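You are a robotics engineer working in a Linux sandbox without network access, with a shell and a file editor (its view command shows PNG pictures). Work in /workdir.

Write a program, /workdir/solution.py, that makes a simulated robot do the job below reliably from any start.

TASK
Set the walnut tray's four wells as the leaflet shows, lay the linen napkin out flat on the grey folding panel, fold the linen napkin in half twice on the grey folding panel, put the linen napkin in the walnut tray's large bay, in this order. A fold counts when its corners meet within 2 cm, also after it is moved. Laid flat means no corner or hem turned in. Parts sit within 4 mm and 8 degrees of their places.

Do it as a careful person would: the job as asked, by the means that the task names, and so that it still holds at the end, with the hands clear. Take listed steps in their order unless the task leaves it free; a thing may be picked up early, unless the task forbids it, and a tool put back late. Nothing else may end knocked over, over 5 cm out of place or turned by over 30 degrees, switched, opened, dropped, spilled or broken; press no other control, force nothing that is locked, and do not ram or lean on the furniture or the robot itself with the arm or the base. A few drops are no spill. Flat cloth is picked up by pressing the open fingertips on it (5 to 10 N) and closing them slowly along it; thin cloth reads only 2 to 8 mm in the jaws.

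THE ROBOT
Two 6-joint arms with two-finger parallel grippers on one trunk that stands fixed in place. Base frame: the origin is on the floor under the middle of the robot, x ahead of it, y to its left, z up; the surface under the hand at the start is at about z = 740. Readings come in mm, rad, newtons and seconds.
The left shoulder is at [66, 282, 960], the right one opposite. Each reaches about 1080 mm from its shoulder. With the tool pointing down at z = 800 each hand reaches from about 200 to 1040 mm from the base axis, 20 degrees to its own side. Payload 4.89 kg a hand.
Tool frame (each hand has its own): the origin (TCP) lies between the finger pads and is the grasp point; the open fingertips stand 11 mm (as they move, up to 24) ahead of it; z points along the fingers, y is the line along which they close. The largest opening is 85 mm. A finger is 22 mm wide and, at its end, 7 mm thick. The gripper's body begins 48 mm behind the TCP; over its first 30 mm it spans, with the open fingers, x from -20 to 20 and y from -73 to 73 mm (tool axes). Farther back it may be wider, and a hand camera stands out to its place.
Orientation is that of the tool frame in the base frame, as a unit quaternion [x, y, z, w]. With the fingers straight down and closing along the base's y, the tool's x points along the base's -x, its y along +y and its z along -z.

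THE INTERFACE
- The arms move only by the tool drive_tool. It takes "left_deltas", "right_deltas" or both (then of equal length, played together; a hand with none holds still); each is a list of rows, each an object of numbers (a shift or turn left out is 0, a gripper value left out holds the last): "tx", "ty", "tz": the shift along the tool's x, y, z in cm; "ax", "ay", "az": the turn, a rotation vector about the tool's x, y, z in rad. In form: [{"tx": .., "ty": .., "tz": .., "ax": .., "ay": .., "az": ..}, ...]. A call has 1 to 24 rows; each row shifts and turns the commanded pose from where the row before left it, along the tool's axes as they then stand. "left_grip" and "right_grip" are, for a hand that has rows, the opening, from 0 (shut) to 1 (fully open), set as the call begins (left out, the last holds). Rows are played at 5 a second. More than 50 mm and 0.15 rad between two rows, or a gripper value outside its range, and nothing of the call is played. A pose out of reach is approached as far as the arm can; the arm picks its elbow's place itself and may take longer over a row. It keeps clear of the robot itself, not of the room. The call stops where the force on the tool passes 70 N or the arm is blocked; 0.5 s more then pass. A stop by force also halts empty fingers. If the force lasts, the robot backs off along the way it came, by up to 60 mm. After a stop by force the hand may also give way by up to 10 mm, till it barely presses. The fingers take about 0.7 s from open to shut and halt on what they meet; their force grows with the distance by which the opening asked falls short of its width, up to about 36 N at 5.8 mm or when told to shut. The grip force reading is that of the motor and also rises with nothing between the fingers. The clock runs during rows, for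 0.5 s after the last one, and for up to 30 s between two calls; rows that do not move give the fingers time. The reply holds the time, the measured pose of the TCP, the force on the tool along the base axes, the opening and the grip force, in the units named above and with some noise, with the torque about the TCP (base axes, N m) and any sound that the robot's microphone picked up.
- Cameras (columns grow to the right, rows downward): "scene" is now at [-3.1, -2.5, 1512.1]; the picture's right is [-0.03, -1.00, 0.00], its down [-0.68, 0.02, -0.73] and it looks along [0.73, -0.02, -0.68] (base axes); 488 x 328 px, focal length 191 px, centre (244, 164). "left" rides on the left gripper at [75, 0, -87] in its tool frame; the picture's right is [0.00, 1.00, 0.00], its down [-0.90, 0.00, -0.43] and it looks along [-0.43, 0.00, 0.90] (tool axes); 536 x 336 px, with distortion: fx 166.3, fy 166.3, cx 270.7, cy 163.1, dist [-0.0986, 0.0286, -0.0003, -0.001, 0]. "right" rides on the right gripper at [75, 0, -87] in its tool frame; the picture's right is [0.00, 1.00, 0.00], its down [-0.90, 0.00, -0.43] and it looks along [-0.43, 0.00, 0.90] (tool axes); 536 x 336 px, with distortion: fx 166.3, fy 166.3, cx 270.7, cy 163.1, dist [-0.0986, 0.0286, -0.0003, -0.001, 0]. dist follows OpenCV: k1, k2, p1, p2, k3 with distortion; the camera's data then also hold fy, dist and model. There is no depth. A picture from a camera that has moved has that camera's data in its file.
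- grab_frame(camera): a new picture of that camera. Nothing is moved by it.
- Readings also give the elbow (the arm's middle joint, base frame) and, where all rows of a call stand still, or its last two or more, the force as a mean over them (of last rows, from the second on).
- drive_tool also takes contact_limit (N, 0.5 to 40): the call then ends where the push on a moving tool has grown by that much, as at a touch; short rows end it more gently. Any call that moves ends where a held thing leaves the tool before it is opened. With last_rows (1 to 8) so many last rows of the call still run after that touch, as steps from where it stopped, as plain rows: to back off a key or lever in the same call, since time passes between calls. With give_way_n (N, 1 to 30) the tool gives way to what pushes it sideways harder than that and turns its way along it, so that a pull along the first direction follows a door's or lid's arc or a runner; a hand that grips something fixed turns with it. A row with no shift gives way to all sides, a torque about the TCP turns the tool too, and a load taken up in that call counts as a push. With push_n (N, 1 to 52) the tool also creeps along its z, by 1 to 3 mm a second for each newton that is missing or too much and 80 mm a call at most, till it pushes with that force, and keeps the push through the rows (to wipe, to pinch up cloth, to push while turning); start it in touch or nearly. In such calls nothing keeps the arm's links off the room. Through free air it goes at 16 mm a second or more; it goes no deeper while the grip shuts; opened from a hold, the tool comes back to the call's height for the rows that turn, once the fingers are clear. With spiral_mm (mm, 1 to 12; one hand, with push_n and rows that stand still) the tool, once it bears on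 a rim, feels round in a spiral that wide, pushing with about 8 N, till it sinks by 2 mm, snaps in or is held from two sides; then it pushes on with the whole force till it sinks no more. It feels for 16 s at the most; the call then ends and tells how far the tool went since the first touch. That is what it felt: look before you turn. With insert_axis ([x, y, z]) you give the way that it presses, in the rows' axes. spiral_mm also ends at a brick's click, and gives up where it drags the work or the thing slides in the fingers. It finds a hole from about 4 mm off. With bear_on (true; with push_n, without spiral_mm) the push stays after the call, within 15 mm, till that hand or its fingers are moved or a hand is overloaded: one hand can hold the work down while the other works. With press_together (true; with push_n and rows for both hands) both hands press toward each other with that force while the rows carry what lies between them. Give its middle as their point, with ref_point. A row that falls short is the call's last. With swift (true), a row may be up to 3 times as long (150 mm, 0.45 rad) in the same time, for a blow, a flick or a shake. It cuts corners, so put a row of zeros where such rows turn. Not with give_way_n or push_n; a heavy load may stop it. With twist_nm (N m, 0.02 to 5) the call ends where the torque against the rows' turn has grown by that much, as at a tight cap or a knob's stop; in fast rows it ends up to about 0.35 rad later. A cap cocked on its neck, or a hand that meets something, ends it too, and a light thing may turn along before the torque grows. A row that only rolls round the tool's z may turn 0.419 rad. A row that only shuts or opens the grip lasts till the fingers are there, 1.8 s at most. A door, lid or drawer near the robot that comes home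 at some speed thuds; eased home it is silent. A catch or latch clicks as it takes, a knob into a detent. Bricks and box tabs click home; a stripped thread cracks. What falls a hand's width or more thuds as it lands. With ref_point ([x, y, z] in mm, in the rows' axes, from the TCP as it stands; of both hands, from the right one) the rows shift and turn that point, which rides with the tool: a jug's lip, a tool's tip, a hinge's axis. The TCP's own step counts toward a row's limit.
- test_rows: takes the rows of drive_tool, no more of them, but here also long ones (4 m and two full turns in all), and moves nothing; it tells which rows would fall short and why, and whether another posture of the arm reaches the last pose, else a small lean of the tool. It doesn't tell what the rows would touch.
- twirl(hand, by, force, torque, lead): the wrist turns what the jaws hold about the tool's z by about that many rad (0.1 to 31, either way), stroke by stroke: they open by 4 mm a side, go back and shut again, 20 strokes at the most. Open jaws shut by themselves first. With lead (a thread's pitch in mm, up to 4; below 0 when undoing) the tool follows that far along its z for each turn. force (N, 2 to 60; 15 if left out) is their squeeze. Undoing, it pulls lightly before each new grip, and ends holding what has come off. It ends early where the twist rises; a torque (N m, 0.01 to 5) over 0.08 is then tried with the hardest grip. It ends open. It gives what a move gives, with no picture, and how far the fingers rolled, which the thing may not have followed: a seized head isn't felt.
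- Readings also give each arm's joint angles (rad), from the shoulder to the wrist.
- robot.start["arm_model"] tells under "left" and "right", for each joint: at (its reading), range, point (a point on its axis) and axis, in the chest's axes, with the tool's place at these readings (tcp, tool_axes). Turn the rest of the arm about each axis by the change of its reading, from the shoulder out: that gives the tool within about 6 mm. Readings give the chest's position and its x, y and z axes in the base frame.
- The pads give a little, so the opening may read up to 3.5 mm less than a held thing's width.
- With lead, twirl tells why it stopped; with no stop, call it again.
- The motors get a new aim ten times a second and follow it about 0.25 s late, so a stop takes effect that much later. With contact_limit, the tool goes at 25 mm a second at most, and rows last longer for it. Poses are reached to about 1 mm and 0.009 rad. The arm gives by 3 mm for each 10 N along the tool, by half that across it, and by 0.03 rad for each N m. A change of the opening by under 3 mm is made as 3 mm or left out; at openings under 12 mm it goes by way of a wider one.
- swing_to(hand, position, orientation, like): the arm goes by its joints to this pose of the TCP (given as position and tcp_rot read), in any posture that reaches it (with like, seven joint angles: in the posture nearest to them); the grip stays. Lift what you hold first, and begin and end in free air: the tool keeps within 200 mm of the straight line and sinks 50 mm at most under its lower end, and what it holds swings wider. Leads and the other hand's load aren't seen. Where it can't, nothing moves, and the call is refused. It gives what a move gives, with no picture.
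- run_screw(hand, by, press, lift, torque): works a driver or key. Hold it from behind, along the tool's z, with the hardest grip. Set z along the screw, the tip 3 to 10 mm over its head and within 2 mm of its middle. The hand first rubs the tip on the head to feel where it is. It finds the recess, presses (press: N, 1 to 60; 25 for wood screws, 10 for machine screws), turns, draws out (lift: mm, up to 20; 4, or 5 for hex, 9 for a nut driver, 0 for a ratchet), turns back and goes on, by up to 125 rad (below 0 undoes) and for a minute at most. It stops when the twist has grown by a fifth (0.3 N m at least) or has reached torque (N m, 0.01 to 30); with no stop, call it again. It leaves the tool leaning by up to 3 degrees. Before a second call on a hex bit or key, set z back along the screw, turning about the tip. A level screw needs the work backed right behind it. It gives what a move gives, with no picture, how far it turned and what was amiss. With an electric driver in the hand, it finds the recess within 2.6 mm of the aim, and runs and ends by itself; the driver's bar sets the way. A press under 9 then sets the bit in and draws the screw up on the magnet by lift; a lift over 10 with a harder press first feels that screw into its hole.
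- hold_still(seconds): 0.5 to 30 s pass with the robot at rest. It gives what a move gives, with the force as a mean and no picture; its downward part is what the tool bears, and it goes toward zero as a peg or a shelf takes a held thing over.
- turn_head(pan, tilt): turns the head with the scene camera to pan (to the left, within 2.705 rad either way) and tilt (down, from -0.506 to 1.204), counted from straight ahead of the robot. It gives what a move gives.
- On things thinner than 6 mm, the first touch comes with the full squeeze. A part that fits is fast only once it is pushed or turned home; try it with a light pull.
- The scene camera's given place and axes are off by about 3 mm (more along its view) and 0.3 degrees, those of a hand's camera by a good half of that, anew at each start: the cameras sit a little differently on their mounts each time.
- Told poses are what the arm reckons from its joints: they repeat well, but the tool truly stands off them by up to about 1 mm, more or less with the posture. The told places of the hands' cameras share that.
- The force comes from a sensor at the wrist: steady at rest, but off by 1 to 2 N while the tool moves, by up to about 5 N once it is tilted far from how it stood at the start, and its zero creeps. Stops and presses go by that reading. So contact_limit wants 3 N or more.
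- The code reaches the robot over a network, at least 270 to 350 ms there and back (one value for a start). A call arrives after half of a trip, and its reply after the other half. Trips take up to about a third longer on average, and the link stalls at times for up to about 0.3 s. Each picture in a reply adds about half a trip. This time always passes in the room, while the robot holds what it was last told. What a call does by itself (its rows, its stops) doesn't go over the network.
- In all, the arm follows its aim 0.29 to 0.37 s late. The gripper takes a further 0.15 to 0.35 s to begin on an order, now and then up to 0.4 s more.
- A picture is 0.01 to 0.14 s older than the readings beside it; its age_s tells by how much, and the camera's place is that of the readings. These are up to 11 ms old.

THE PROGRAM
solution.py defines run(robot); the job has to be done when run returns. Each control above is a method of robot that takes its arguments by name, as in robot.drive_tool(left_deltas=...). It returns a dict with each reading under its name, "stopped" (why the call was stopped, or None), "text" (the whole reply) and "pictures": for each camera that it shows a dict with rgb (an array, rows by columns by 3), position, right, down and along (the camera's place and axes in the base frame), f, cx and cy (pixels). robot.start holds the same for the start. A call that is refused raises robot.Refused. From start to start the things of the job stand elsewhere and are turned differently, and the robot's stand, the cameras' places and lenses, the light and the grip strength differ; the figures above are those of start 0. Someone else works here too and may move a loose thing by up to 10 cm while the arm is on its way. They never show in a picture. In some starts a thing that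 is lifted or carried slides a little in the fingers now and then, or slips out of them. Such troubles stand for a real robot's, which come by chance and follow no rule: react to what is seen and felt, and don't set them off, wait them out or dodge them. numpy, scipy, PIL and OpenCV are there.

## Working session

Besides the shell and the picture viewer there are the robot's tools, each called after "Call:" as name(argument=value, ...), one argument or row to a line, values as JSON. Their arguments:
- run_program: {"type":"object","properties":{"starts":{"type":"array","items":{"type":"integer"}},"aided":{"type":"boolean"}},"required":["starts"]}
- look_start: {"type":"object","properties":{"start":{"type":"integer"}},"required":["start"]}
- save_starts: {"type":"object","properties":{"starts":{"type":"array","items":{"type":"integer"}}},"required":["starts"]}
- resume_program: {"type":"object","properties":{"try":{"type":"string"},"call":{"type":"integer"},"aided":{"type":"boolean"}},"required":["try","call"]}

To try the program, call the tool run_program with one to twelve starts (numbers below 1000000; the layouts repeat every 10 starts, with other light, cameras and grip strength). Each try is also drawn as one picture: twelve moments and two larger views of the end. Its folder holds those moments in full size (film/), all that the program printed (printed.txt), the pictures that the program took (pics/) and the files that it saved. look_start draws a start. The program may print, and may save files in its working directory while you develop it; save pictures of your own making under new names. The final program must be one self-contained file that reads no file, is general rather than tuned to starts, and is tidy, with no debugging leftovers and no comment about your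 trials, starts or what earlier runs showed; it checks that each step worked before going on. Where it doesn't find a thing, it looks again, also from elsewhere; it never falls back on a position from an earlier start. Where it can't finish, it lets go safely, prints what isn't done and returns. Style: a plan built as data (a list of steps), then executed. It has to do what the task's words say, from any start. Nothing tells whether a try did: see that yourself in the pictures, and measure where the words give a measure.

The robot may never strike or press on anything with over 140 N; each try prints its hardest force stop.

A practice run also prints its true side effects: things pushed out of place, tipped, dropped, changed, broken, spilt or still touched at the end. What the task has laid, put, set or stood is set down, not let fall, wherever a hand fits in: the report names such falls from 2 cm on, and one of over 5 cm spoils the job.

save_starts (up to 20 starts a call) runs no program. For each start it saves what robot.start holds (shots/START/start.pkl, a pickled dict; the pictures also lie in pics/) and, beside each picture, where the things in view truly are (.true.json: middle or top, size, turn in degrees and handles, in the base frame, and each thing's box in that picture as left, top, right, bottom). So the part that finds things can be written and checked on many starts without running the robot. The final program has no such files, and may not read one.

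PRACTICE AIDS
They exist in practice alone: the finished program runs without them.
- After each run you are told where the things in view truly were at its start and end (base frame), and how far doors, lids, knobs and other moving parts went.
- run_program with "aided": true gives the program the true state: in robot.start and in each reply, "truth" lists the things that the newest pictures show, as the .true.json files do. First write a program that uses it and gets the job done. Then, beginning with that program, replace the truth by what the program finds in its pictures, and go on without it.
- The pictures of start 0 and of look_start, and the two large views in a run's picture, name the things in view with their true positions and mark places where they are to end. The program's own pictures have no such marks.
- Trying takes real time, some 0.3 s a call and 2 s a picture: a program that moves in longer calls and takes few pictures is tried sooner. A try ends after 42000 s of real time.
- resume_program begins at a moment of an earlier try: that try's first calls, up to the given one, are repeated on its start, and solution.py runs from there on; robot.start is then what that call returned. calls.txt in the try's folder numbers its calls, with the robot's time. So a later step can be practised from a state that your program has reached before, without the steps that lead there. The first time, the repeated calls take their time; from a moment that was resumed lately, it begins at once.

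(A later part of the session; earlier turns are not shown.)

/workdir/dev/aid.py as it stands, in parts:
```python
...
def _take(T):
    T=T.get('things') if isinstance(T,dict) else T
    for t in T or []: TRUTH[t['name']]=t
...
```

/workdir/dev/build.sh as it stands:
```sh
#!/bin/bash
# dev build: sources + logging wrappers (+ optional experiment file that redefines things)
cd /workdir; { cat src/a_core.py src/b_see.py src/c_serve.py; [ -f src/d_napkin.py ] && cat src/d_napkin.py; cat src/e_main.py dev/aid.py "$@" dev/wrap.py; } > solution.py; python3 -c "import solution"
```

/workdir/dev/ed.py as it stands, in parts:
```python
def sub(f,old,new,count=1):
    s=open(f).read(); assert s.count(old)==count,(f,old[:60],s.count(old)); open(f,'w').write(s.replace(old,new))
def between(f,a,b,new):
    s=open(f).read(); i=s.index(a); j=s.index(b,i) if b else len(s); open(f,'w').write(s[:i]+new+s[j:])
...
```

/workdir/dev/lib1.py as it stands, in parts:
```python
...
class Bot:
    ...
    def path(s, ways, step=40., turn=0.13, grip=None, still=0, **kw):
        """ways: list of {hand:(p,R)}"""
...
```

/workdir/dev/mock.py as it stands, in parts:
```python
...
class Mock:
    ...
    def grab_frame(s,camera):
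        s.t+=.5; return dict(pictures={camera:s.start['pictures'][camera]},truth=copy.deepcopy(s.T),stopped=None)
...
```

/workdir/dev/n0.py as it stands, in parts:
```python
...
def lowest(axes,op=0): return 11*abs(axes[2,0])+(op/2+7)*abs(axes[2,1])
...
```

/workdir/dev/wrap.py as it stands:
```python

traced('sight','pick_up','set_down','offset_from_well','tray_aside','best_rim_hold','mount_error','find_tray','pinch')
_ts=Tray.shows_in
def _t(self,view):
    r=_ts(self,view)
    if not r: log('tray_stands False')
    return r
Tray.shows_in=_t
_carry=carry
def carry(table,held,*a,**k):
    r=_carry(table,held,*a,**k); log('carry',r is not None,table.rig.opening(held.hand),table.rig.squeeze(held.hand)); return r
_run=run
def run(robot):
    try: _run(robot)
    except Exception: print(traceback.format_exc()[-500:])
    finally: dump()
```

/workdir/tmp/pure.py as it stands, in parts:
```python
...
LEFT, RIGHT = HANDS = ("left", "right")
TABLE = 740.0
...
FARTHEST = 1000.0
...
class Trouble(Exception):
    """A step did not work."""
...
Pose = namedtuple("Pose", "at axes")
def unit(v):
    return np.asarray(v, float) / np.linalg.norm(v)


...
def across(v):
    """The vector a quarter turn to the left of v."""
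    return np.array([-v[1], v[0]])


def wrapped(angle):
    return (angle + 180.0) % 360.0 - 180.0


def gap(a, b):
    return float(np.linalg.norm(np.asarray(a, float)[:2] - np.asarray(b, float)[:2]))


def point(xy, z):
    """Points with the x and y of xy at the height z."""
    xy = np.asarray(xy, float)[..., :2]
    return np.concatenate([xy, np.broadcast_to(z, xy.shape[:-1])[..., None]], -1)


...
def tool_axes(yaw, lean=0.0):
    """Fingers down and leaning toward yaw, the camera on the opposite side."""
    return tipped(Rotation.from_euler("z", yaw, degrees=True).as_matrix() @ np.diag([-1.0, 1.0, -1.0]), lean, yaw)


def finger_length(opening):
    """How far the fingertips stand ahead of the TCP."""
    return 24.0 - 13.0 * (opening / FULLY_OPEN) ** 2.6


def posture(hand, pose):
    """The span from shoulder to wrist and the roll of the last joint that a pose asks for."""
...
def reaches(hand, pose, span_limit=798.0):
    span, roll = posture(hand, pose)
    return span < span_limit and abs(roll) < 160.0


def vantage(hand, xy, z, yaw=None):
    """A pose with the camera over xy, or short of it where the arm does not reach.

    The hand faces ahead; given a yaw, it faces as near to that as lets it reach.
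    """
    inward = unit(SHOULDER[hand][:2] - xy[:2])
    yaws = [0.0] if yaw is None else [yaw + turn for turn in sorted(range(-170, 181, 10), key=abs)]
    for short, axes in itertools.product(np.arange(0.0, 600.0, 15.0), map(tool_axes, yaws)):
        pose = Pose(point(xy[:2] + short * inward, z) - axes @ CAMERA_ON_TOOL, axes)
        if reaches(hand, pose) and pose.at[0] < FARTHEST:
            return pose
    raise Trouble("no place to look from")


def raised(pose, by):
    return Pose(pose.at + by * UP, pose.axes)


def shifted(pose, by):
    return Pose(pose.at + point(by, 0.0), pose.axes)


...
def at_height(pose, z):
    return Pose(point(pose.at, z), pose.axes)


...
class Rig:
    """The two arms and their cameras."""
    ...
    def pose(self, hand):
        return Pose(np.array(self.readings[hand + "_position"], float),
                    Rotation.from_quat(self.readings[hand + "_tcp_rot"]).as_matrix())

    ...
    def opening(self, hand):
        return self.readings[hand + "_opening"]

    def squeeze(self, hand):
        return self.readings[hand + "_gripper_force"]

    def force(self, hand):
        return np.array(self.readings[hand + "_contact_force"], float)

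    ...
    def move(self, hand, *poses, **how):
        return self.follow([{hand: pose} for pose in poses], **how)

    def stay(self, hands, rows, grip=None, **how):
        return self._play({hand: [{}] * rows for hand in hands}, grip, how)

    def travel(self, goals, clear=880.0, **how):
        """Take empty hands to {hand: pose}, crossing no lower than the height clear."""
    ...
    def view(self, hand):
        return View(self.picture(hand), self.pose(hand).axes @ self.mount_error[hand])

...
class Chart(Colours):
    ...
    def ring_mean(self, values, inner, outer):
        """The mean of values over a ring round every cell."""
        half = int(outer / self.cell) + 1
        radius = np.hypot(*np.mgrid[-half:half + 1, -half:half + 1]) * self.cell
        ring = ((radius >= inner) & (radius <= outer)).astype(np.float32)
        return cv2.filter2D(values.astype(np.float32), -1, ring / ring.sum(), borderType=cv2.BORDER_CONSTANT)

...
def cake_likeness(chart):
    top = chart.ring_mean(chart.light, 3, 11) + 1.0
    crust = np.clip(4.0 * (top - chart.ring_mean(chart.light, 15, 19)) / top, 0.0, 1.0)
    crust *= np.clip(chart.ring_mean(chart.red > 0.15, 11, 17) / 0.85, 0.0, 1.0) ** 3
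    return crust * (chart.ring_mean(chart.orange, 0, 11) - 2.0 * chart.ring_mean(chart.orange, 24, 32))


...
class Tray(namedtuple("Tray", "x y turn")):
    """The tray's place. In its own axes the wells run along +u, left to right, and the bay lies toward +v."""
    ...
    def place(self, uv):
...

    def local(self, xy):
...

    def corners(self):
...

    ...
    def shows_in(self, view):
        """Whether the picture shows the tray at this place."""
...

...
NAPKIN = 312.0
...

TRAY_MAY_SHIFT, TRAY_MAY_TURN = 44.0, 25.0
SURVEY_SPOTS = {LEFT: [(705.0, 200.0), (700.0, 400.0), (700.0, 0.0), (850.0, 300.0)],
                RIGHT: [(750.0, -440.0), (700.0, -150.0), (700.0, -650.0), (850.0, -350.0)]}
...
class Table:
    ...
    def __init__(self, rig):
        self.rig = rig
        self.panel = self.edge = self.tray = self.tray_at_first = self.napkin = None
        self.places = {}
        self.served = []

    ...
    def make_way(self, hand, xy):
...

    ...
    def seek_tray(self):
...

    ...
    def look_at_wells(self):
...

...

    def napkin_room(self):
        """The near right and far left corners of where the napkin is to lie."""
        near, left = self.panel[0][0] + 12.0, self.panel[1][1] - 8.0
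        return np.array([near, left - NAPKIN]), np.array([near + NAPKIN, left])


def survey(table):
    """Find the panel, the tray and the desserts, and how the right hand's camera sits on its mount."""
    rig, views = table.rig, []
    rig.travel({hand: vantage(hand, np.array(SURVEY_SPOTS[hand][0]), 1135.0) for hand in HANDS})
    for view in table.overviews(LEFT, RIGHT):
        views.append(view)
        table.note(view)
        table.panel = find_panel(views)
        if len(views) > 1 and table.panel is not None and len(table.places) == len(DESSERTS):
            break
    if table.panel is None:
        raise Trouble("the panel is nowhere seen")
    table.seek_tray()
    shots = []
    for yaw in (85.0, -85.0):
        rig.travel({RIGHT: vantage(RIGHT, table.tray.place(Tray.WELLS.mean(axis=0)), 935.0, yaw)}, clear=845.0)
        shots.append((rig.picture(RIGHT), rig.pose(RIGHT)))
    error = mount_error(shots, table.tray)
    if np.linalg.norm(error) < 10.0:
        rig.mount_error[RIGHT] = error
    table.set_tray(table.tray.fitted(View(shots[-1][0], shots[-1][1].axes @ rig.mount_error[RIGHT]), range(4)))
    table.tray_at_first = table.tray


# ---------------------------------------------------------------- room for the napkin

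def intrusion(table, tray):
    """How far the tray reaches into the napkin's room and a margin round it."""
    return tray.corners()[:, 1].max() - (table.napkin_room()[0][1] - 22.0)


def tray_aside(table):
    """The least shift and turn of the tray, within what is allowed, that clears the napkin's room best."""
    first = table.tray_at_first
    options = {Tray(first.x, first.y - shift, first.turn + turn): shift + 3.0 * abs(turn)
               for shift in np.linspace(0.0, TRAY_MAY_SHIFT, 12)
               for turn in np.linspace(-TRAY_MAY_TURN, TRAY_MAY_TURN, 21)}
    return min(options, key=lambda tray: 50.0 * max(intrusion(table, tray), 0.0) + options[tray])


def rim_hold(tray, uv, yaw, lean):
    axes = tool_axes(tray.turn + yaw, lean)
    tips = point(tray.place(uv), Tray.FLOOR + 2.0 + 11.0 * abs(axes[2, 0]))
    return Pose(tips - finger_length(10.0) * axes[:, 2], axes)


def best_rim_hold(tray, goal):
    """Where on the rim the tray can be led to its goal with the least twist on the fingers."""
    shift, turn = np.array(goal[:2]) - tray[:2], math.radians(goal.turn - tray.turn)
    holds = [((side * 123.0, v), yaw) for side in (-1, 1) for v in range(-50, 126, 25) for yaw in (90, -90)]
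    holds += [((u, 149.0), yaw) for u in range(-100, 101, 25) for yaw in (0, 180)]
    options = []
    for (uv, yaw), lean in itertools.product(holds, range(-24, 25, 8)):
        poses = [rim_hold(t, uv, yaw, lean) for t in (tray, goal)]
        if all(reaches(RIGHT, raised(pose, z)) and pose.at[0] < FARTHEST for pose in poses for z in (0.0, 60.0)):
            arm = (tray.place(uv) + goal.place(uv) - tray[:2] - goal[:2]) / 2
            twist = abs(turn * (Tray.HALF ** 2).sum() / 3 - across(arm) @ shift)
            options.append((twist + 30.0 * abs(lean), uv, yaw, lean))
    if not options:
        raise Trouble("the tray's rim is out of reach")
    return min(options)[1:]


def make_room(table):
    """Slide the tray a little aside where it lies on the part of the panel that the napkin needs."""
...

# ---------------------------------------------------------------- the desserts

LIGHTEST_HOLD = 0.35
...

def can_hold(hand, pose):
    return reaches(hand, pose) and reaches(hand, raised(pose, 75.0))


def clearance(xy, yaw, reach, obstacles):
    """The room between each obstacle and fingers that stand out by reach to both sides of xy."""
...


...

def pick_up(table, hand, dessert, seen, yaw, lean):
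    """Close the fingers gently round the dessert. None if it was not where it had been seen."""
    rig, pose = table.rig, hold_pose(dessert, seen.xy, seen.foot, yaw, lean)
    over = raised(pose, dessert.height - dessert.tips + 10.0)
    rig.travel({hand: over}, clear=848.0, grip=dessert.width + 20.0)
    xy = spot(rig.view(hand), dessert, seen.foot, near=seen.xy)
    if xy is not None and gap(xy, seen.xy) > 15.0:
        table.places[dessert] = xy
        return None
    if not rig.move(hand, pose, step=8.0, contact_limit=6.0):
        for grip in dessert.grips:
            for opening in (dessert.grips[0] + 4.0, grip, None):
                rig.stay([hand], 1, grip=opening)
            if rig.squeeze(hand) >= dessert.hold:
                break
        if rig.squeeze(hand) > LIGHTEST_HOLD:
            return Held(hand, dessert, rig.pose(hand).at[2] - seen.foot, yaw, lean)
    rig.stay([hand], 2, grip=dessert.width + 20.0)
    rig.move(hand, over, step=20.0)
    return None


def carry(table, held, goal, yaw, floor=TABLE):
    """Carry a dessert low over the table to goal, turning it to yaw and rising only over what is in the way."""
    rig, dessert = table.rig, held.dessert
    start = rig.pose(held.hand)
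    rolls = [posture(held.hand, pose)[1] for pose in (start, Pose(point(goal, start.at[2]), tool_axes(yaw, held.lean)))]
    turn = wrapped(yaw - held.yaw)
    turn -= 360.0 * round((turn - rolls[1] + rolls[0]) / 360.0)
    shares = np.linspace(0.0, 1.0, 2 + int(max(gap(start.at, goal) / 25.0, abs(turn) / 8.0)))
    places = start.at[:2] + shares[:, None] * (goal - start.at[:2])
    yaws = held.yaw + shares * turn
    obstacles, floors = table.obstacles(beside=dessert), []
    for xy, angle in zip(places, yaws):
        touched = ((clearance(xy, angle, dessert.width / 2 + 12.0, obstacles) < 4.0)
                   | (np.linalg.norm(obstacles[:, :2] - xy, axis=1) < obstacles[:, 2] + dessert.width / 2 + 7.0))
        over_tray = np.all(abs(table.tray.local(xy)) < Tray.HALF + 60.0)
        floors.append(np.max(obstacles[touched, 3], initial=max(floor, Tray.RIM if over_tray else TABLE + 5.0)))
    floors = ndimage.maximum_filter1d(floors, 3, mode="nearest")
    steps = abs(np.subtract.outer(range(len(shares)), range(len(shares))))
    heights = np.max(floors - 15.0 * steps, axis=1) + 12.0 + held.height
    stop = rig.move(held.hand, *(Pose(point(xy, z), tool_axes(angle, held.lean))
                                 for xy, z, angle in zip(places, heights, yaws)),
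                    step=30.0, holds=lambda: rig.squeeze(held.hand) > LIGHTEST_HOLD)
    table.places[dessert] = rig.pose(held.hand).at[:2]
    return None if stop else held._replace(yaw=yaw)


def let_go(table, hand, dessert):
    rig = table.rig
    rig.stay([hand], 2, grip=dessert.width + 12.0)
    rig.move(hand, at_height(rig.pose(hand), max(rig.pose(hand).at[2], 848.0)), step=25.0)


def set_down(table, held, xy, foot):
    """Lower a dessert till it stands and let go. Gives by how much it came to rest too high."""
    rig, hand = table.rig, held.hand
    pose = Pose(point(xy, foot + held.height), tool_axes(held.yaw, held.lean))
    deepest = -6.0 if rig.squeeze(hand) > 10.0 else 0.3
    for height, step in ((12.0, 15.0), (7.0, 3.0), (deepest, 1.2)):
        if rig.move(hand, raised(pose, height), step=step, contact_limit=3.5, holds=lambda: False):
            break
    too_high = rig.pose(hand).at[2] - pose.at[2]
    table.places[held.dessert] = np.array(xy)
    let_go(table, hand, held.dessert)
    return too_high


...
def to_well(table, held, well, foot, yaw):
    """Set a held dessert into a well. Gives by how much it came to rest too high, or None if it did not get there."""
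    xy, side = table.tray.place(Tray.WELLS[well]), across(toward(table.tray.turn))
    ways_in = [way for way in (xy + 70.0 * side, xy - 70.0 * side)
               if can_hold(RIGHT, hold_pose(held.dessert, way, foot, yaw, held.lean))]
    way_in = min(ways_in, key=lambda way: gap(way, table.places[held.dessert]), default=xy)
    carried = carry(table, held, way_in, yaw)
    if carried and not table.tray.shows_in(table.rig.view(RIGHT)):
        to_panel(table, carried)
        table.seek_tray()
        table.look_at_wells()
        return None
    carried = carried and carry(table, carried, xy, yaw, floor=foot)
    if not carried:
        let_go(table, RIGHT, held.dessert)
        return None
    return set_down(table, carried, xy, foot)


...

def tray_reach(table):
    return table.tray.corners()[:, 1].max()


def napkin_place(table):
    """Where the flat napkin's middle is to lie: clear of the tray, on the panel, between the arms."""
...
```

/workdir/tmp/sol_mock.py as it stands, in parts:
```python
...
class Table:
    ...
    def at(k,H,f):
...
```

View /workdir/tmp/a.png

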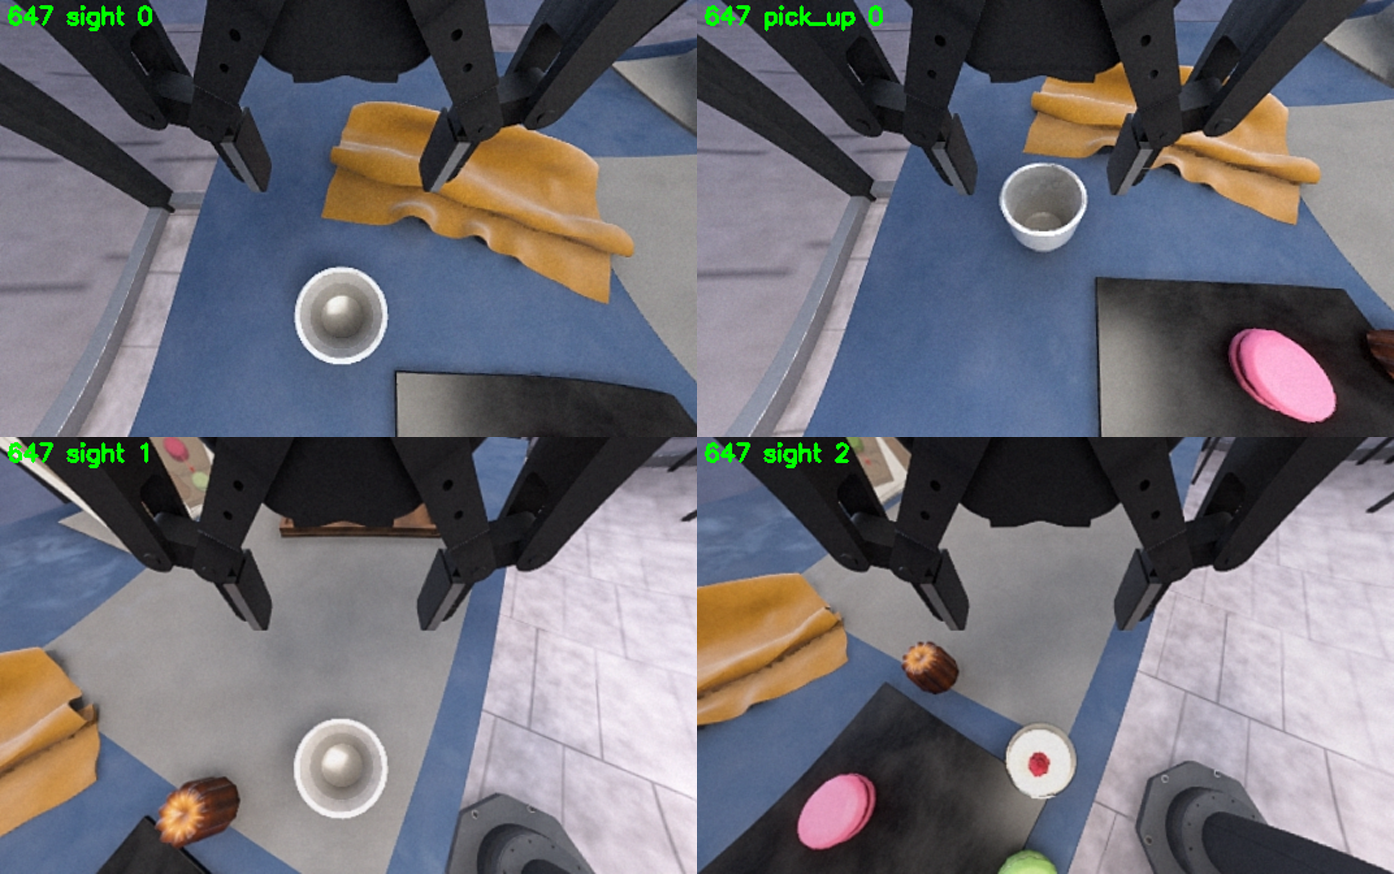

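```bash
cd /workdir && for f in runs/*/log.txt; do awk -v f=$f '/pick_up .* -> \(/{p=$0} /carry/{c=c" | "$0; n++} /carry False/{print f, p, c} /set_down ->/{ if ($4>2.5||$4<-2.5) print f, p, c, "||", $0; c=""}' $f; done | cut -c1-260; echo; cat runs/*/log.txt | grep -c "set_down ->"; grep -l "set_down ->" runs/*/log.txt | wc -l; grep -h -i "slid\|slip" runs/*/*.txt | cut -c1-200 | sort | uniq -c | sort -rn | head
```

```text
runs/016_start41/log.txt 207 pick_up right flut -> (right flut 32.3 -69.5 0) (85.2 0.0 38.4 3.4)  || 226 set_down -> -2.7
runs/019_start50/log.txt 176 pick_up left flut -> (left flut 33.1 0.0 0.0) (38.1 1.5 85.3 0.0)  | 178 carry True 38.1 2.1 || 188 set_down -> -8.7
runs/019_start50/log.txt 208 pick_up right flut -> (right flut 32.4 -88.2 0) (84.7 0.1 38.1 1.6)  | 212 carry True 38.1 1.8 | 214 carry True 38.1 1.4 || 224 set_down -> -4.9
runs/019_start50/log.txt 314 pick_up left pist -> (left pist 28.9 0.0 0.0) (43.9 2.3 84.7 0.0)  | 317 carry True 43.9 2.8 || 328 set_down -> -7.1
runs/019_start50/log.txt 374 pick_up left rasp -> (left rasp 27.9 0.0 0.0) (43.5 2.8 85.3 0.1)  | 384 carry True 43.5 2.5 || 394 set_down -> -6.2
runs/019_start50/log.txt 410 pick_up right rasp -> (right rasp 27.7 -88.2 0) (85.3 0.0 43.5 1.9)  | 414 carry True 43.5 2.4 | 417 carry True 43.5 1.9 || 427 set_down -> -8.2
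runs/019_start50/log.txt 441 pick_up right rasp -> (right rasp 27.5 -88.2 0.0) (85.3 0.0 43.2 1.2)  | 445 carry True 43.2 1.9 || 455 set_down -> -5.5
runs/019_start50/log.txt 466 pick_up right rasp -> (right rasp 27.7 -88.2 0) (85.3 0.1 43.2 0.5)  | 470 carry True 43.2 0.7 | 472 carry True 43.2 0.4 || 482 set_down -> -9.1
runs/019_start50/log.txt 522 pick_up right rasp -> (right rasp 28.3 -88.2 0.0) (85.3 0.1 43.2 1.6)  | 526 carry True 43.2 1.9 || 537 set_down -> -6.4
runs/019_start50/log.txt 548 pick_up right rasp -> (right rasp 28.4 -88.2 0) (85.3 0.1 43.2 1.1)  | 552 carry True 43.2 0.8 | 554 carry False 43.2 0.1
runs/019_start50/log.txt 584 pick_up right rasp -> (right rasp 28.0 -88.2 0.0) (85.3 0.1 43.2 1.7)  | 552 carry True 43.2 0.8 | 554 carry False 43.2 0.1 | 588 carry True 43.2 2.2 || 598 set_down -> -6.0
runs/019_start50/log.txt 609 pick_up right rasp -> (right rasp 27.0 -88.2 0) (85.3 0.0 43.2 1.0)  | 613 carry False 43.2 0.2
runs/019_start50/log.txt 653 pick_up right rasp -> (right rasp 27.8 -88.2 0) (85.3 0.0 43.2 1.5)  | 657 carry True 43.2 1.8 | 660 carry True 43.2 1.6 || 670 set_down -> -9.6
runs/019_start51/log.txt 192 pick_up right flut -> (right flut 32.2 -71.5 0) (85.1 0.1 38.0 1.3)  | 200 carry True 38.0 1.4 | 202 carry True 38.0 2.1 || 212 set_down -> -2.7
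runs/019_start54/log.txt 246 pick_up left rasp -> (left rasp 27.7 0.0 0.0) (43.2 1.9 85.2 0.1)  | 256 carry True 43.2 1.6 || 266 set_down -> -4.9
runs/019_start55/log.txt 108 pick_up right mous -> (right mous 39.7 -15.9 0) (84.8 0.1 44.8 17.6)  | 113 carry True 44.4 17.2 | 116 carry True 44.4 17.5 || 126 set_down -> -2.9
runs/019_start55/log.txt 168 pick_up right mous -> (right mous 39.3 -16.1 0) (84.8 0.1 44.8 17.7)  | 173 carry True 44.8 17.9 | 175 carry True 44.8 17.4 || 180 set_down -> 12.7
runs/019_start55/log.txt 203 pick_up right mous -> (right mous 39.3 -17.0 0.0) (84.8 0.1 44.4 17.6)  | 208 carry True 44.4 17.8 || 216 set_down -> 9.1
runs/019_start55/log.txt 260 pick_up left flut -> (left flut 32.5 0.0 0.0) (37.7 2.1 85.3 0.0)  | 263 carry True 37.7 1.7 || 273 set_down -> -2.9
runs/019_start56/log.txt 170 pick_up right flut -> (right flut 32.3 85.4 0) (84.8 0.0 37.5 2.1)  | 174 carry True 37.5 1.0 | 176 carry True 37.5 1.0 || 186 set_down -> -2.6
runs/019_start56/log.txt 290 pick_up left rasp -> (left rasp 27.1 0.0 0.0) (43.5 1.9 85.3 0.0)  | 299 carry True 43.5 2.1 || 309 set_down -> -4.8
runs/019_start57/log.txt 133 pick_up right mous -> (right mous 40.1 -64.2 0) (85.3 0.1 44.3 20.1)  | 138 carry True 44.3 20.5 | 140 carry True 44.3 20.6 || 149 set_down -> 3.0
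runs/019_start57/log.txt 254 pick_up right pist -> (right pist 28.3 -64.3 0.0) (85.3 0.1 44.3 6.5)  | 257 carry True 44.3 7.0 || 266 set_down -> -4.1
runs/019_start58/log.txt 79 pick_up right espr -> (right espr 45.4 -71.7 8) (85.2 0.0 55.2 17.3)  | 84 carry True 55.2 17.4 | 87 carry True 55.2 17.6 || 95 set_down -> 4.9
runs/019_start59/log.txt 191 pick_up left flut -> (left flut 32.9 -20.0 0.0) (37.6 1.5 85.2 0.1)  | 195 carry True 37.6 1.4 || 205 set_down -> -3.4
runs/036_start643/log.txt 60 pick_up right espr -> (right espr 44.0 14.8 0) (85.1 0.0 54.5 17.3)  | 64 carry True 54.1 15.9 | 67 carry True 53.1 13.8 || 77 set_down -> -7.1
runs/036_start644/log.txt 61 pick_up right espr -> (right espr 45.0 -77.7 12) (85.2 0.1 54.0 18.4)  | 66 carry True 54.0 18.5 | 72 carry True 54.3 18.7 || 81 set_down -> -5.3
runs/036_start644/log.txt 106 pick_up right espr -> (right espr 45.6 -77.7 12) (85.2 0.1 54.0 19.3)  | 111 carry True 53.6 19.1 | 118 carry True 54.0 18.7 || 126 set_down -> -5.5
runs/036_start647/log.txt 56 pick_up left espr -> (left espr 43.9 0.0 0.0) (55.3 17.1 85.1 0.1)  | 61 carry True 55.7 17.7 || 65 set_down -> 23.2
runs/037_start659/log.txt 36 pick_up left espr -> (left espr 43.8 0.0 0.0) (58.4 33.4 85.2 0.1)  | 41 carry True 55.2 22.1 || 45 set_down -> 17.2

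271
30
      1 41 slid [[987,104,741],[888,-29,742],[823,274,741],[987,355,741]] 0.66 767.0 d [166, 310, 183, 251, 236, 397]
      1 40 slid [[986,100,741],[890,-37,741],[826,271,741],[988,353,741]] 0.67 769.0 d [167, 315, 182, 253, 234, 402]
      1 40 slid [[981,105,741],[890,-37,741],[826,272,741],[986,355,741]] 0.68 769.0 d [169, 316, 180, 250, 228, 404]
      1 39 slid [[994,71,741],[887,-36,741],[826,270,741],[955,321,741]] 0.64 769.0 d [151, 312, 139, 253, 260, 363]
      1 39 slid [[988,96,741],[884,-27,742],[826,274,741],[990,353,741]] 0.66 766.0 d [161, 307, 182, 257, 241, 395]
      1 39 slid [[986,107,741],[891,-36,741],[826,273,741],[983,356,741]] 0.68 769.0 d [172, 316, 178, 249, 231, 403]
      1 39 slid [[985,103,741],[889,-35,741],[826,274,741],[986,355,741]] 0.68 769.0 d [168, 315, 179, 252, 233, 402]
      1 39 slid [[985,103,741],[888,-29,742],[823,273,741],[987,355,741]] 0.66 767.0 d [164, 309, 183, 252, 235, 397]
      1 39 slid [[982,105,741],[891,-36,741],[826,273,741],[986,355,741]] 0.68 769.0 d [168, 316, 180, 250, 229, 402]
      1 38 slid [[989,98,741],[886,-28,742],[828,275,741],[991,354,741]] 0.66 766.0 d [163, 309, 181, 256, 239, 396]
```

```bash
cd /workdir && ls runs/037_start659 runs/037_start659/film; sed -n '/mousse/,/flut/p' runs/019_start58/log.txt | grep -v "pic#" | cut -c1-170 | head -40
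```

```text
runs/037_start659:
calls.txt
film
film.png
log.txt
pics
printed.txt
shots0.pkl
shots1.pkl
solution.py

runs/037_start659/film:
00_0s.png
01_28s.png
02_69s.png
03_91s.png
04_141s.png
05_177s.png
06_249s.png
07_311s.png
08_429s.png
09_533s.png
10_645s.png
11_688s.png
```

```bash
cd /workdir && awk '$2>54 && $2<68' runs/036_start647/calls.txt; cat > dev/x1.py <<'E'

def run(robot):
    rig=Rig(robot)
    def show(tag):
        r=robot.grab_frame(camera='left'); _take(r.get('truth')); t=TRUTH['espresso tumbler']
        print(tag,'tcp',rig.pose(LEFT).at.round(1),'tumbler',np.round(t['centre'],1),{k:v for k,v in t.items() if 'tilt' in k or 'lean' in k},'F',rig.force(LEFT),rig.opening(LEFT),rig.squeeze(LEFT))
        cv2.imwrite(f'v_{tag}.png',np.asarray(r['pictures']['left']['rgb'])[...,::-1])
    print(robot.start['text'][-300:]); show('a')
    for i,(z,step) in enumerate(((796.,15.),(791.,3.),(778.,1.2))):
        s=rig.move(LEFT,at_height(rig.pose(LEFT),z),step=step,contact_limit=3.5); print(s); show(str(i))
E
dev/build.sh dev/x1.py
```

```text
29 55.1 s drive_tool
30 56.3 s drive_tool
31 60.7 s drive_tool
32 62.2 s drive_tool
33 64.0 s drive_tool
34 65.4 s drive_tool
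35 66.6 s drive_tool
```

Call:
resume_program(
  try="037_start659",
  call=20,
  aided=true,
)

```text
start 659: the program ran to its end; ended at 47 s after 7 calls; force stops 0; side effects: gourmand cup is still touched; picture: runs/038_start659/film.png
truly, at the start (base frame, mm): walnut tray middle [842.0, -484.0, 748.0], turned 113.0 degrees; espresso tumbler middle [660.0, 376.0, 772.0], turned 55.0 degrees; mousse glass middle [790.0, 420.0, 766.0], turned -88.0 degrees; fluted cake middle [619.0, 277.0, 764.0], turned -73.0 degrees; pistachio macaron middle [748.0, 249.0, 756.0], turned -48.0 degrees; raspberry macaron middle [638.0, 191.0, 756.0], turned 59.0 degrees; linen napkin middle [1016.0, 359.0, 750.0], its own corners [[1024.0, 215.0, 741.0], [899.0, 247.0, 741.0], [954.0, 509.0, 768.0], [1092.0, 484.0, 741.0]], 43% lying open; grey folding panel top [830.0, -50.0, 740.0], turned 0.0 degrees; walnut tray's large bay top [807.0, -499.0, 747.0], turned 113.0 degrees; slate platter middle [728.0, 264.0, 742.0], turned -92.0 degrees
truly, at the end (base frame, mm): walnut tray middle [842.0, -484.0, 748.0], turned 113.0 degrees; espresso tumbler middle [738.0, -36.0, 770.0], turned 51.0 degrees; mousse glass middle [790.0, 420.0, 766.0], turned -88.0 degrees; pistachio macaron middle [749.0, 249.0, 756.0], turned -48.0 degrees; raspberry macaron middle [638.0, 191.0, 756.0], turned 59.0 degrees; linen napkin middle [1016.0, 359.0, 750.0], its own corners [[1024.0, 215.0, 741.0], [899.0, 247.0, 741.0], [954.0, 509.0, 768.0], [1092.0, 484.0, 741.0]], 43% lying open; grey folding panel top [830.0, -50.0, 740.0], turned 0.0 degrees; walnut tray's large bay top [807.0, -499.0, 747.0], turned 113.0 degrees; slate platter middle [728.0, 264.0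, 742.0], turned -92.0 degrees; leaflet middle [1164.0, -273.0, 873.0], turned -88.0 degrees
angles: [-0.258, 1.141, 0.0, 0.55, 1.695, 1.573, 1.4]
right_elbow: [435.1, -511.8, 1136.9]
left joints allow a turn about the tool's z of: [3.491, -2.618]
chest position: [-0.2, -0.1, 960.1]
chest axes: [[1.0, -0.0001, 0.0001], [0.0001, 1.0, 0.0], [-0.0001, 0.0, 1.0]]
head pan, tilt: [-0.159, 0.775]
a tcp [740.9 -39.4 801.7] tumbler [738. -36. 770.] {'tilt': 7} F [-0.3  3.1  4.9] 55.2 22.2
stopped in row 1 (left hand): the force on the tool changed by as much as was asked; the commanded pose now lies on the row's line, as far along as the tool got
0 tcp [740.6 -39.9 801.1] tumbler [738. -37. 771.] {'tilt': 5} F [-0.3  1.5 -0.8] 54.5 19.3
stopped in row 3 (left hand): the force on the tool changed by as much as was asked; the commanded pose now lies on the row's line, as far along as the tool got
1 tcp [741.  -38.8 799.8] tumbler [738. -36. 770.] {'tilt': 5} F [-0.5  0.3 -0.2] 54.5 19.3
stopped in row 4 (left hand): the force on the tool changed by as much as was asked; the commanded pose now lies on the row's line, as far along as the tool got
2 tcp [741.  -38.8 799.8] tumbler [738. -36. 770.] {'tilt': 5} F [-0.6  0.5  0. ] 54.5 19.5
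```

```bash
cd /workdir && cat dev/ed.py dev/napmock.py dev/mock.py; rm -rf tmp/src_037; cp -r src tmp/src_037
```

```text
def sub(f,old,new,count=1):
    s=open(f).read(); assert s.count(old)==count,(f,old[:60],s.count(old)); open(f,'w').write(s.replace(old,new))
def between(f,a,b,new):
    s=open(f).read(); i=s.index(a); j=s.index(b,i) if b else len(s); open(f,'w').write(s[:i]+new+s[j:])
A,B,C,D,M=['/workdir/src/'+n+'.py' for n in('a_core','b_see','c_serve','d_napkin','e_main')]
"""reach check of the napkin stage with a scripted napkin"""
import sys; sys.path[:0]=['/workdir/tmp','/workdir/dev']
import pure as P, mock, numpy as np, cv2
def poly(K,about=0.):
    K=np.array(K,float); lo=K.min(0)-20; hi=K.max(0)+20
    ch=P.Chart.__new__(P.Chart); ch.cell=1.; ch.xy=np.stack(np.meshgrid(np.arange(lo[0],hi[0]),np.arange(lo[1],hi[1]),indexing='ij'),-1)
    m=np.zeros(ch.xy.shape[:2],np.uint8); cv2.fillPoly(m,[np.round(K-lo)[:,::-1].astype(np.int32)],1); return P.Cloth(ch,m>0,about)
def rect(x0,x1,y0,y1,sh=0): return np.array([[x1,y0-sh],[x0,y0],[x0,y1],[x1,y1-sh]],float)
for n in [int(a) for a in sys.argv[1:]] or range(10):
    m=mock.Mock(n,vars(P)); rig=P.Rig(m); t=P.Table(rig); T={x['name']:x for x in m.T}
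    tr=T['walnut tray']; t.tray=t.tray_at_first=P.Tray(*tr['centre'][:2],tr['yaw']); c=np.array(T['grey folding panel']['top'][:2]); t.panel=(c-210,c+210)
    t.tray=P.tray_aside(t); K0=np.array(T['linen napkin']['own_corners'])[:,:2]; t.napkin=poly(K0)
    y=P.napkin_place(t)[1]; cr=min(max(-10,P.tray_reach(t)+255),t.panel[1][1]-20); ys=min(cr-72,t.panel[1][1]-125)
    K1=np.array([[983,-40],[785,-130],[870,168],[1040,205.]])+(0,t.panel[1][1]); K2=np.array([[957,-106],[879,-234],[787,51],[957,142.]])+(0,y+75)
    bay=t.tray.place(P.Tray.BAY_MIDDLE); f=lambda dx:np.array([[547+dx,ys],[657+dx,ys+110],[767+dx,ys],[657+dx,ys-110]])
    seq=[K0,K1,rect(630,936,y-153,y+153,13),rect(630,936,y-153,y+153,13),rect(630,938,y-153,y+153),rect(630,942,cr-146,cr+8),rect(567,730,cr-146,cr+8),rect(563,730,cr-146,cr+8),rect(627,784,cr-150,cr+6),f(5),f(0),t.tray.place(rect(-80,80,-42,118))]
    def look(table,hand,xy,z,box=None,about=0.,level=0):
        rig.rest(P.other(hand))
        rig.look_down(hand,np.array(xy),z); c=poly(seq.pop(0),about); table.napkin=c; return c
    P.look_at_napkin=look; P.find_edge=lambda v:580.; P.Tray.shows_in=lambda s,v:True
    leans=[]; ll=P.__dict__.setdefault('_ll',P.least_lean)
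    def least(*a):
        r=ll(*a); leans.append(f'{a[0][0]}{r}'); return r
    P.least_lean=least
    print('L',n,'tray',np.round(t.tray),'corner',t.tray.corners()[np.argmax(t.tray.corners()[:,1])].round(),'y',round(y),'crease',round(cr),'left',t.panel[1][1])
    for step in (P.lay_out,P.fold_once,P.fold_again,P.put_in_bay):
        try: step(t)
        except P.Trouble as e: print('  TROUBLE',step.__name__,e)
        print('   ',step.__name__,round(m.t),*[l for l in leans if l[1:]!='0'],end=''); leans.clear()
    bp=P.bay_path(t.tray); print('    go',round(P.wrapped(P.heading(bp[-1].at-bp[1].at))), 'rel',round(P.wrapped(P.heading(bp[-1].at-bp[1].at)-t.tray.turn)),'start lean',round(np.degrees(np.arccos(-bp[2].axes[2,2]))))
"""kinematic mock: python3 dev/mock.py [layouts]; catches python errors, reach problems"""
import sys,pickle,json,glob,os,copy,numpy as np,runpy
from scipy.spatial.transform import Rotation as Rot
class Refused(Exception): pass
class Mock:
    Refused=Refused
    def __init__(s,n,G):
        s.G=G; s.start=pickle.load(open(f'/workdir/shots/{n}/start.pkl','rb'))
        s.T=json.load(open(glob.glob(f'/workdir/shots/{n}/pics/*scene*.true.json')[0]))['things']; s.start['truth']=s.T
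        s.st={k:v for k,v in s.start.items() if k not in('pictures',)}; s.t=0; s.n=0; s.warn=set()
    def drive_tool(s,**a):
        json.dumps(a); s.n+=1; L=set()
        for h in('left','right'):
            if h+'_deltas' not in a: continue
            rows=a[h+'_deltas']; assert 1<=len(rows)<=24; L.add(len(rows))
            p=np.array(s.st[h+'_position']); R=Rot.from_quat(s.st[h+'_tcp_rot']).as_matrix()
            for r in rows:
                d=np.array([r.get(k,0) for k in('tx','ty','tz')])*10; w=np.array([r.get(k,0) for k in('ax','ay','az')])
                assert np.linalg.norm(d)<=50.01 and np.linalg.norm(w)<=.1501,(d,w)
                p=p+R@d; R=R@Rot.from_rotvec(w).as_matrix()
                sp=s.G['posture'](h,s.G['Pose'](p,R))
                if (sp[0]>811 or abs(sp[1])>173) and s.n not in s.warn: s.warn.add(s.n); print('  !!reach call',s.n,h,np.round(p),np.round(sp))
            s.st[h+'_position']=list(p); s.st[h+'_tcp_rot']=list(Rot.from_matrix(R).as_quat())
            hd=s.__dict__.setdefault('held',{})
            if h in hd and a.get(h+'_grip',0)*85>hd[h]['size'][0]+4: hd.pop(h)
            if h in hd: hd[h]['centre'][:2]=[float(x) for x in p[:2]]; hd[h]['tilt']=0
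            elif h+'_grip' in a and p[2]<830:
                for t in s.T:
                    if 'size' in t and 'centre' in t and t['size'][0]<60 and np.hypot(*(p[:2]-t['centre'][:2]))<10 and a[h+'_grip']*85<t['size'][0]: hd[h]=t
            if h+'_grip' in a: assert 0<=a[h+'_grip']<=1; s.st[h+'_opening']=max(a[h+'_grip']*85,2)
        assert len(L)==1; s.t+=L.pop()*.2+.85; s.st['clock']=s.t
        return dict(s.st)
    def grab_frame(s,camera):
        s.t+=.5; return dict(pictures={camera:s.start['pictures'][camera]},truth=copy.deepcopy(s.T),stopped=None)
    def __getattr__(s,k): return lambda **a: dict(s.st)
if __name__=='__main__':
    D='/workdir/tmp/m_start'+os.environ.get('V','0'); os.makedirs(D,exist_ok=True); G=runpy.run_path(os.environ.get('S','/workdir/solution.py')); os.chdir(D)
    import io,contextlib
    for n in [int(x) for x in sys.argv[1:]] or range(10):
        m=Mock(n,G); f=io.StringIO()
        with contextlib.redirect_stdout(f): G['run'](m)
        print(n,'calls',m.n,'t',round(m.t),*[l for l in f.getvalue().split('\n') if 'Error' in l or 'line' in l or ('!!' in l and 'V' not in os.environ)][:4])
```

```bash
cd /workdir && cat > tmp/e1.py <<'E'
import sys; sys.path.insert(0,'/workdir/dev')
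from ed import *
sub(B,'''    crust *= np.clip(chart.ring_mean(chart.red > 0.15, 11, 17) / 0.85, 0.0, 1.0) ** 3
''','''    crust *= np.clip(chart.ring_mean(chart.red > 0.15, 11, 17) / 0.85, 0.0, 1.0) ** 3
    crust *= np.clip(2.2 - 4.0 * chart.ring_mean(chart.linen, 11, 17), 0.0, 1.0)
''')
sub(C,'TRAY_MAY_SHIFT, TRAY_MAY_TURN = 44.0, 25.0\n','')
sub(C,'''        self.panel = self.edge = self.tray = self.tray_at_first = self.napkin = None
''','''        self.panel = self.edge = self.tray = self.napkin = None
        self.tray_slid_by = np.zeros(2)
''')
sub(C,'''    table.tray_at_first = table.tray
''','')
sub(C,'''    def napkin_room(self):
        """The near right and far left corners of where the napkin is to lie."""
        near, left = self.panel[0][0] + 12.0, self.panel[1][1] - 8.0
        return np.array([near, left - NAPKIN]), np.array([near + NAPKIN, left])
''','''    def tray_reach(self):
        """The y of the tray's leftmost corner."""
        return self.tray.corners()[:, 1].max()
''')
between(C,'# ---------------------------------------------------------------- room for the napkin','# ---------------------------------------------------------------- the desserts','''# ---------------------------------------------------------------- room for the napkin

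PANEL_MARGIN, TRAY_MARGIN = 12.0, 22.0
TRAY_MAY_SHIFT = 42.0


def rim_hold(tray, uv, yaw, lean):
    axes = tool_axes(tray.turn + yaw, lean)
    tips = point(tray.place(uv), Tray.FLOOR + 2.0 + 11.0 * abs(axes[2, 0]))
    return Pose(tips - finger_length(10.0) * axes[:, 2], axes)


def best_rim_hold(table, shift):
    """The hold on the rim that leaves the hand room and leads the tray by that shift with the least twist."""
    tray, obstacles, options = table.tray, table.obstacles(), []
    holds = [((side * 123.0, v), yaw) for side in (-1, 1) for v in range(-50, 126, 25) for yaw in (90, -90)]
    holds += [((u, 149.0), yaw) for u in range(-100, 101, 25) for yaw in (0, 180)]
    for (uv, yaw), lean in itertools.product(holds, range(-24, 25, 8)):
        xy, pose = tray.place(uv), rim_hold(tray, uv, yaw, lean)
        hand_radius = 10.0 + (obstacles[:, 3] - Tray.RIM) * (1.3 + abs(lean) / 20.0)
        roomy = np.all(np.linalg.norm(obstacles[:, :2] - xy, axis=1) > obstacles[:, 2] + hand_radius)
        if roomy and pose.at[0] < FARTHEST and can_hold(RIGHT, pose) and can_hold(RIGHT, shifted(pose, shift)):
            options.append((abs(across(xy - tray[:2]) @ unit(shift)) + 2.0 * abs(lean), pose))
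    if not options:
        raise Trouble("the tray's rim is out of reach")
    return min(options, key=lambda option: option[0])[1]


def slide_tray(table, shift):
    """Lead the tray by its rim, and see where that has brought it."""
    rig, before, taken = table.rig, table.tray, False
    hold = best_rim_hold(table, shift)
    table.make_way(RIGHT, hold.at)
    rig.travel({RIGHT: raised(hold, 20.0)}, clear=845.0, grip=26.0)
    if before.shows_in(rig.view(RIGHT)) and not rig.move(RIGHT, hold, step=8.0, contact_limit=8.0):
        rig.stay([RIGHT], 4, grip=0.0)
        taken = rig.opening(RIGHT) > 5.0
        if taken:
            rig.move(RIGHT, shifted(hold, shift), step=5.0, contact_limit=30.0)
        rig.stay([RIGHT], 1, grip=26.0)
    table.seek_tray()
    table.look_at_wells()
    if taken:
        table.tray_slid_by += np.subtract(table.tray[:2], before[:2])


def make_room(table):
    """Slide the tray aside where it lies on the part of the panel that the napkin needs."""
    for _ in range(4):
        lacking = PANEL_MARGIN + NAPKIN + TRAY_MARGIN - (table.panel[1][1] - table.tray_reach())
        if lacking < 8.0:
            return
        slide_tray(table, np.array([0.0, -lacking]))
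    raise Trouble("the tray stays in the napkin's way")


def put_tray_back(table):
    """Undo the tray's shift, unless it was a small one."""
    for _ in range(4):
        if np.linalg.norm(table.tray_slid_by) < TRAY_MAY_SHIFT:
            return
        slide_tray(table, -table.tray_slid_by)
    raise Trouble("the tray stays out of its place")


''')
sub(C,'''def can_hold(hand, pose):
    return reaches(hand, pose) and reaches(hand, raised(pose, 75.0))


''','')
sub(A,'''def vantage(hand''','''def can_hold(hand, pose):
    return reaches(hand, pose) and reaches(hand, raised(pose, 75.0))


def vantage(hand''')
between(C,'def carry(','def let_go(','''def carrying_heights(table, dessert, places, yaws):
    """How high the foot of a dessert is carried along a route.

    It keeps low over free ground, so that it cannot slide far in the fingers, and clears all else by more than that.
    """
    obstacles, heights = table.obstacles(beside=dessert), []
    for xy, yaw in zip(places, yaws):
        touched = ((clearance(xy, yaw, dessert.width / 2 + 12.0, obstacles) < 4.0)
                   | (np.linalg.norm(obstacles[:, :2] - xy, axis=1) < obstacles[:, 2] + dessert.width / 2 + 7.0))
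        over_tray = np.all(abs(table.tray.local(xy)) < Tray.HALF + 50.0)
        heights.append(np.max(obstacles[touched, 3] + 20.0, initial=Tray.RIM + 20.0 if over_tray else TABLE + 17.0))
    steps = abs(np.subtract.outer(range(len(places)), range(len(places))))
    return np.max(ndimage.maximum_filter1d(heights, 3, mode="nearest") - 15.0 * steps, axis=1)


def carry(table, held, goal, yaw):
    """Carry a dessert to goal, turning it to yaw, by the straight or bowed route on which it stays lowest."""
    rig, hand = table.rig, held.hand
    start = rig.pose(hand)
    rolls = [posture(hand, pose)[1] for pose in (start, Pose(point(goal, start.at[2]), tool_axes(yaw, held.lean)))]
    turn = wrapped(yaw - held.yaw)
    turn -= 360.0 * round((turn - rolls[1] + rolls[0]) / 360.0)
    shares = np.linspace(0.0, 1.0, 2 + int(max(gap(start.at, goal) / 20.0, abs(turn) / 8.0)))
    way, yaws = goal - start.at[:2], held.yaw + shares * turn
    bounds = np.array([start.at[:2], goal, table.panel[0], table.panel[1] - (150.0, 0.0)])
    routes = []
    for bow in np.linspace(-0.35, 0.35, 15):
        places = start.at[:2] + np.outer(shares, way) + np.outer(bow * np.sin(math.pi * shares), across(way))
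        places = np.clip(places, bounds.min(axis=0), bounds.max(axis=0))
        heights = carrying_heights(table, held.dessert, places, yaws)
        poses = [Pose(point(xy, z + held.height), tool_axes(angle, held.lean))
                 for xy, z, angle in zip(places, heights, yaws)]
        routes.append((sum(not reaches(hand, pose) for pose in poses), heights.mean() + 15.0 * abs(bow), poses))
    stop = rig.move(hand, *min(routes, key=lambda route: route[:2])[2], step=32.0,
                    holds=lambda: rig.squeeze(hand) > LIGHTEST_HOLD)
    table.places[held.dessert] = rig.pose(hand).at[:2]
    return None if stop else held._replace(yaw=yaw)


''')
sub(C,'carry(table, carried, xy, yaw, floor=foot)','carry(table, carried, xy, yaw)')
sub(C,'''        if rig.move(hand, raised(pose, height), step=step, contact_limit=3.5, holds=lambda: False):
''','''        if rig.move(hand, raised(pose, height), step=step, contact_limit=3.5,
                    holds=lambda: rig.squeeze(hand) > LIGHTEST_HOLD):
''')
sub(C,'def pick_up(table, hand, dessert, seen, yaw, lean):','def pick_up(table, hand, dessert, seen, yaw, lean, seen_twice):')
sub(C,'''    if xy is not None and gap(xy, seen.xy) > 15.0:
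''','''    if xy is not None and gap(xy, seen.xy) > 15.0 and not seen_twice:
''')
sub(D,'''def tray_reach(table):
    return table.tray.corners()[:, 1].max()


''','')
s=open(D).read().replace('tray_reach(table)','table.tray_reach()'); open(D,'w').write(s)
E
python3 tmp/e1.py; grep -n "tray_reach\|napkin_room\|free_spot" src/*.py
```

```text
src/c_serve.py:90:    def tray_reach(self):
src/c_serve.py:167:        lacking = PANEL_MARGIN + NAPKIN + TRAY_MARGIN - (table.panel[1][1] - table.tray_reach())
src/c_serve.py:330:def free_spot(table, hand, dessert):
src/c_serve.py:343:    xy = free_spot(table, held.hand, held.dessert)
src/d_napkin.py:115:                     max(min(-75.0, left - NAPKIN / 2 - 7.0), table.tray_reach() + NAPKIN / 2 + 5.0)])
src/d_napkin.py:137:    goal[1] = max(goal[1], table.tray_reach() + 70.0)
src/d_napkin.py:169:    y = max(napkin_place(table)[1] + 8.0, table.tray_reach() + NAPKIN / 2 + 24.0)
src/d_napkin.py:243:    crease = min(max(-10.0, table.tray_reach() + 255.0), table.panel[1][1] - 20.0)
```

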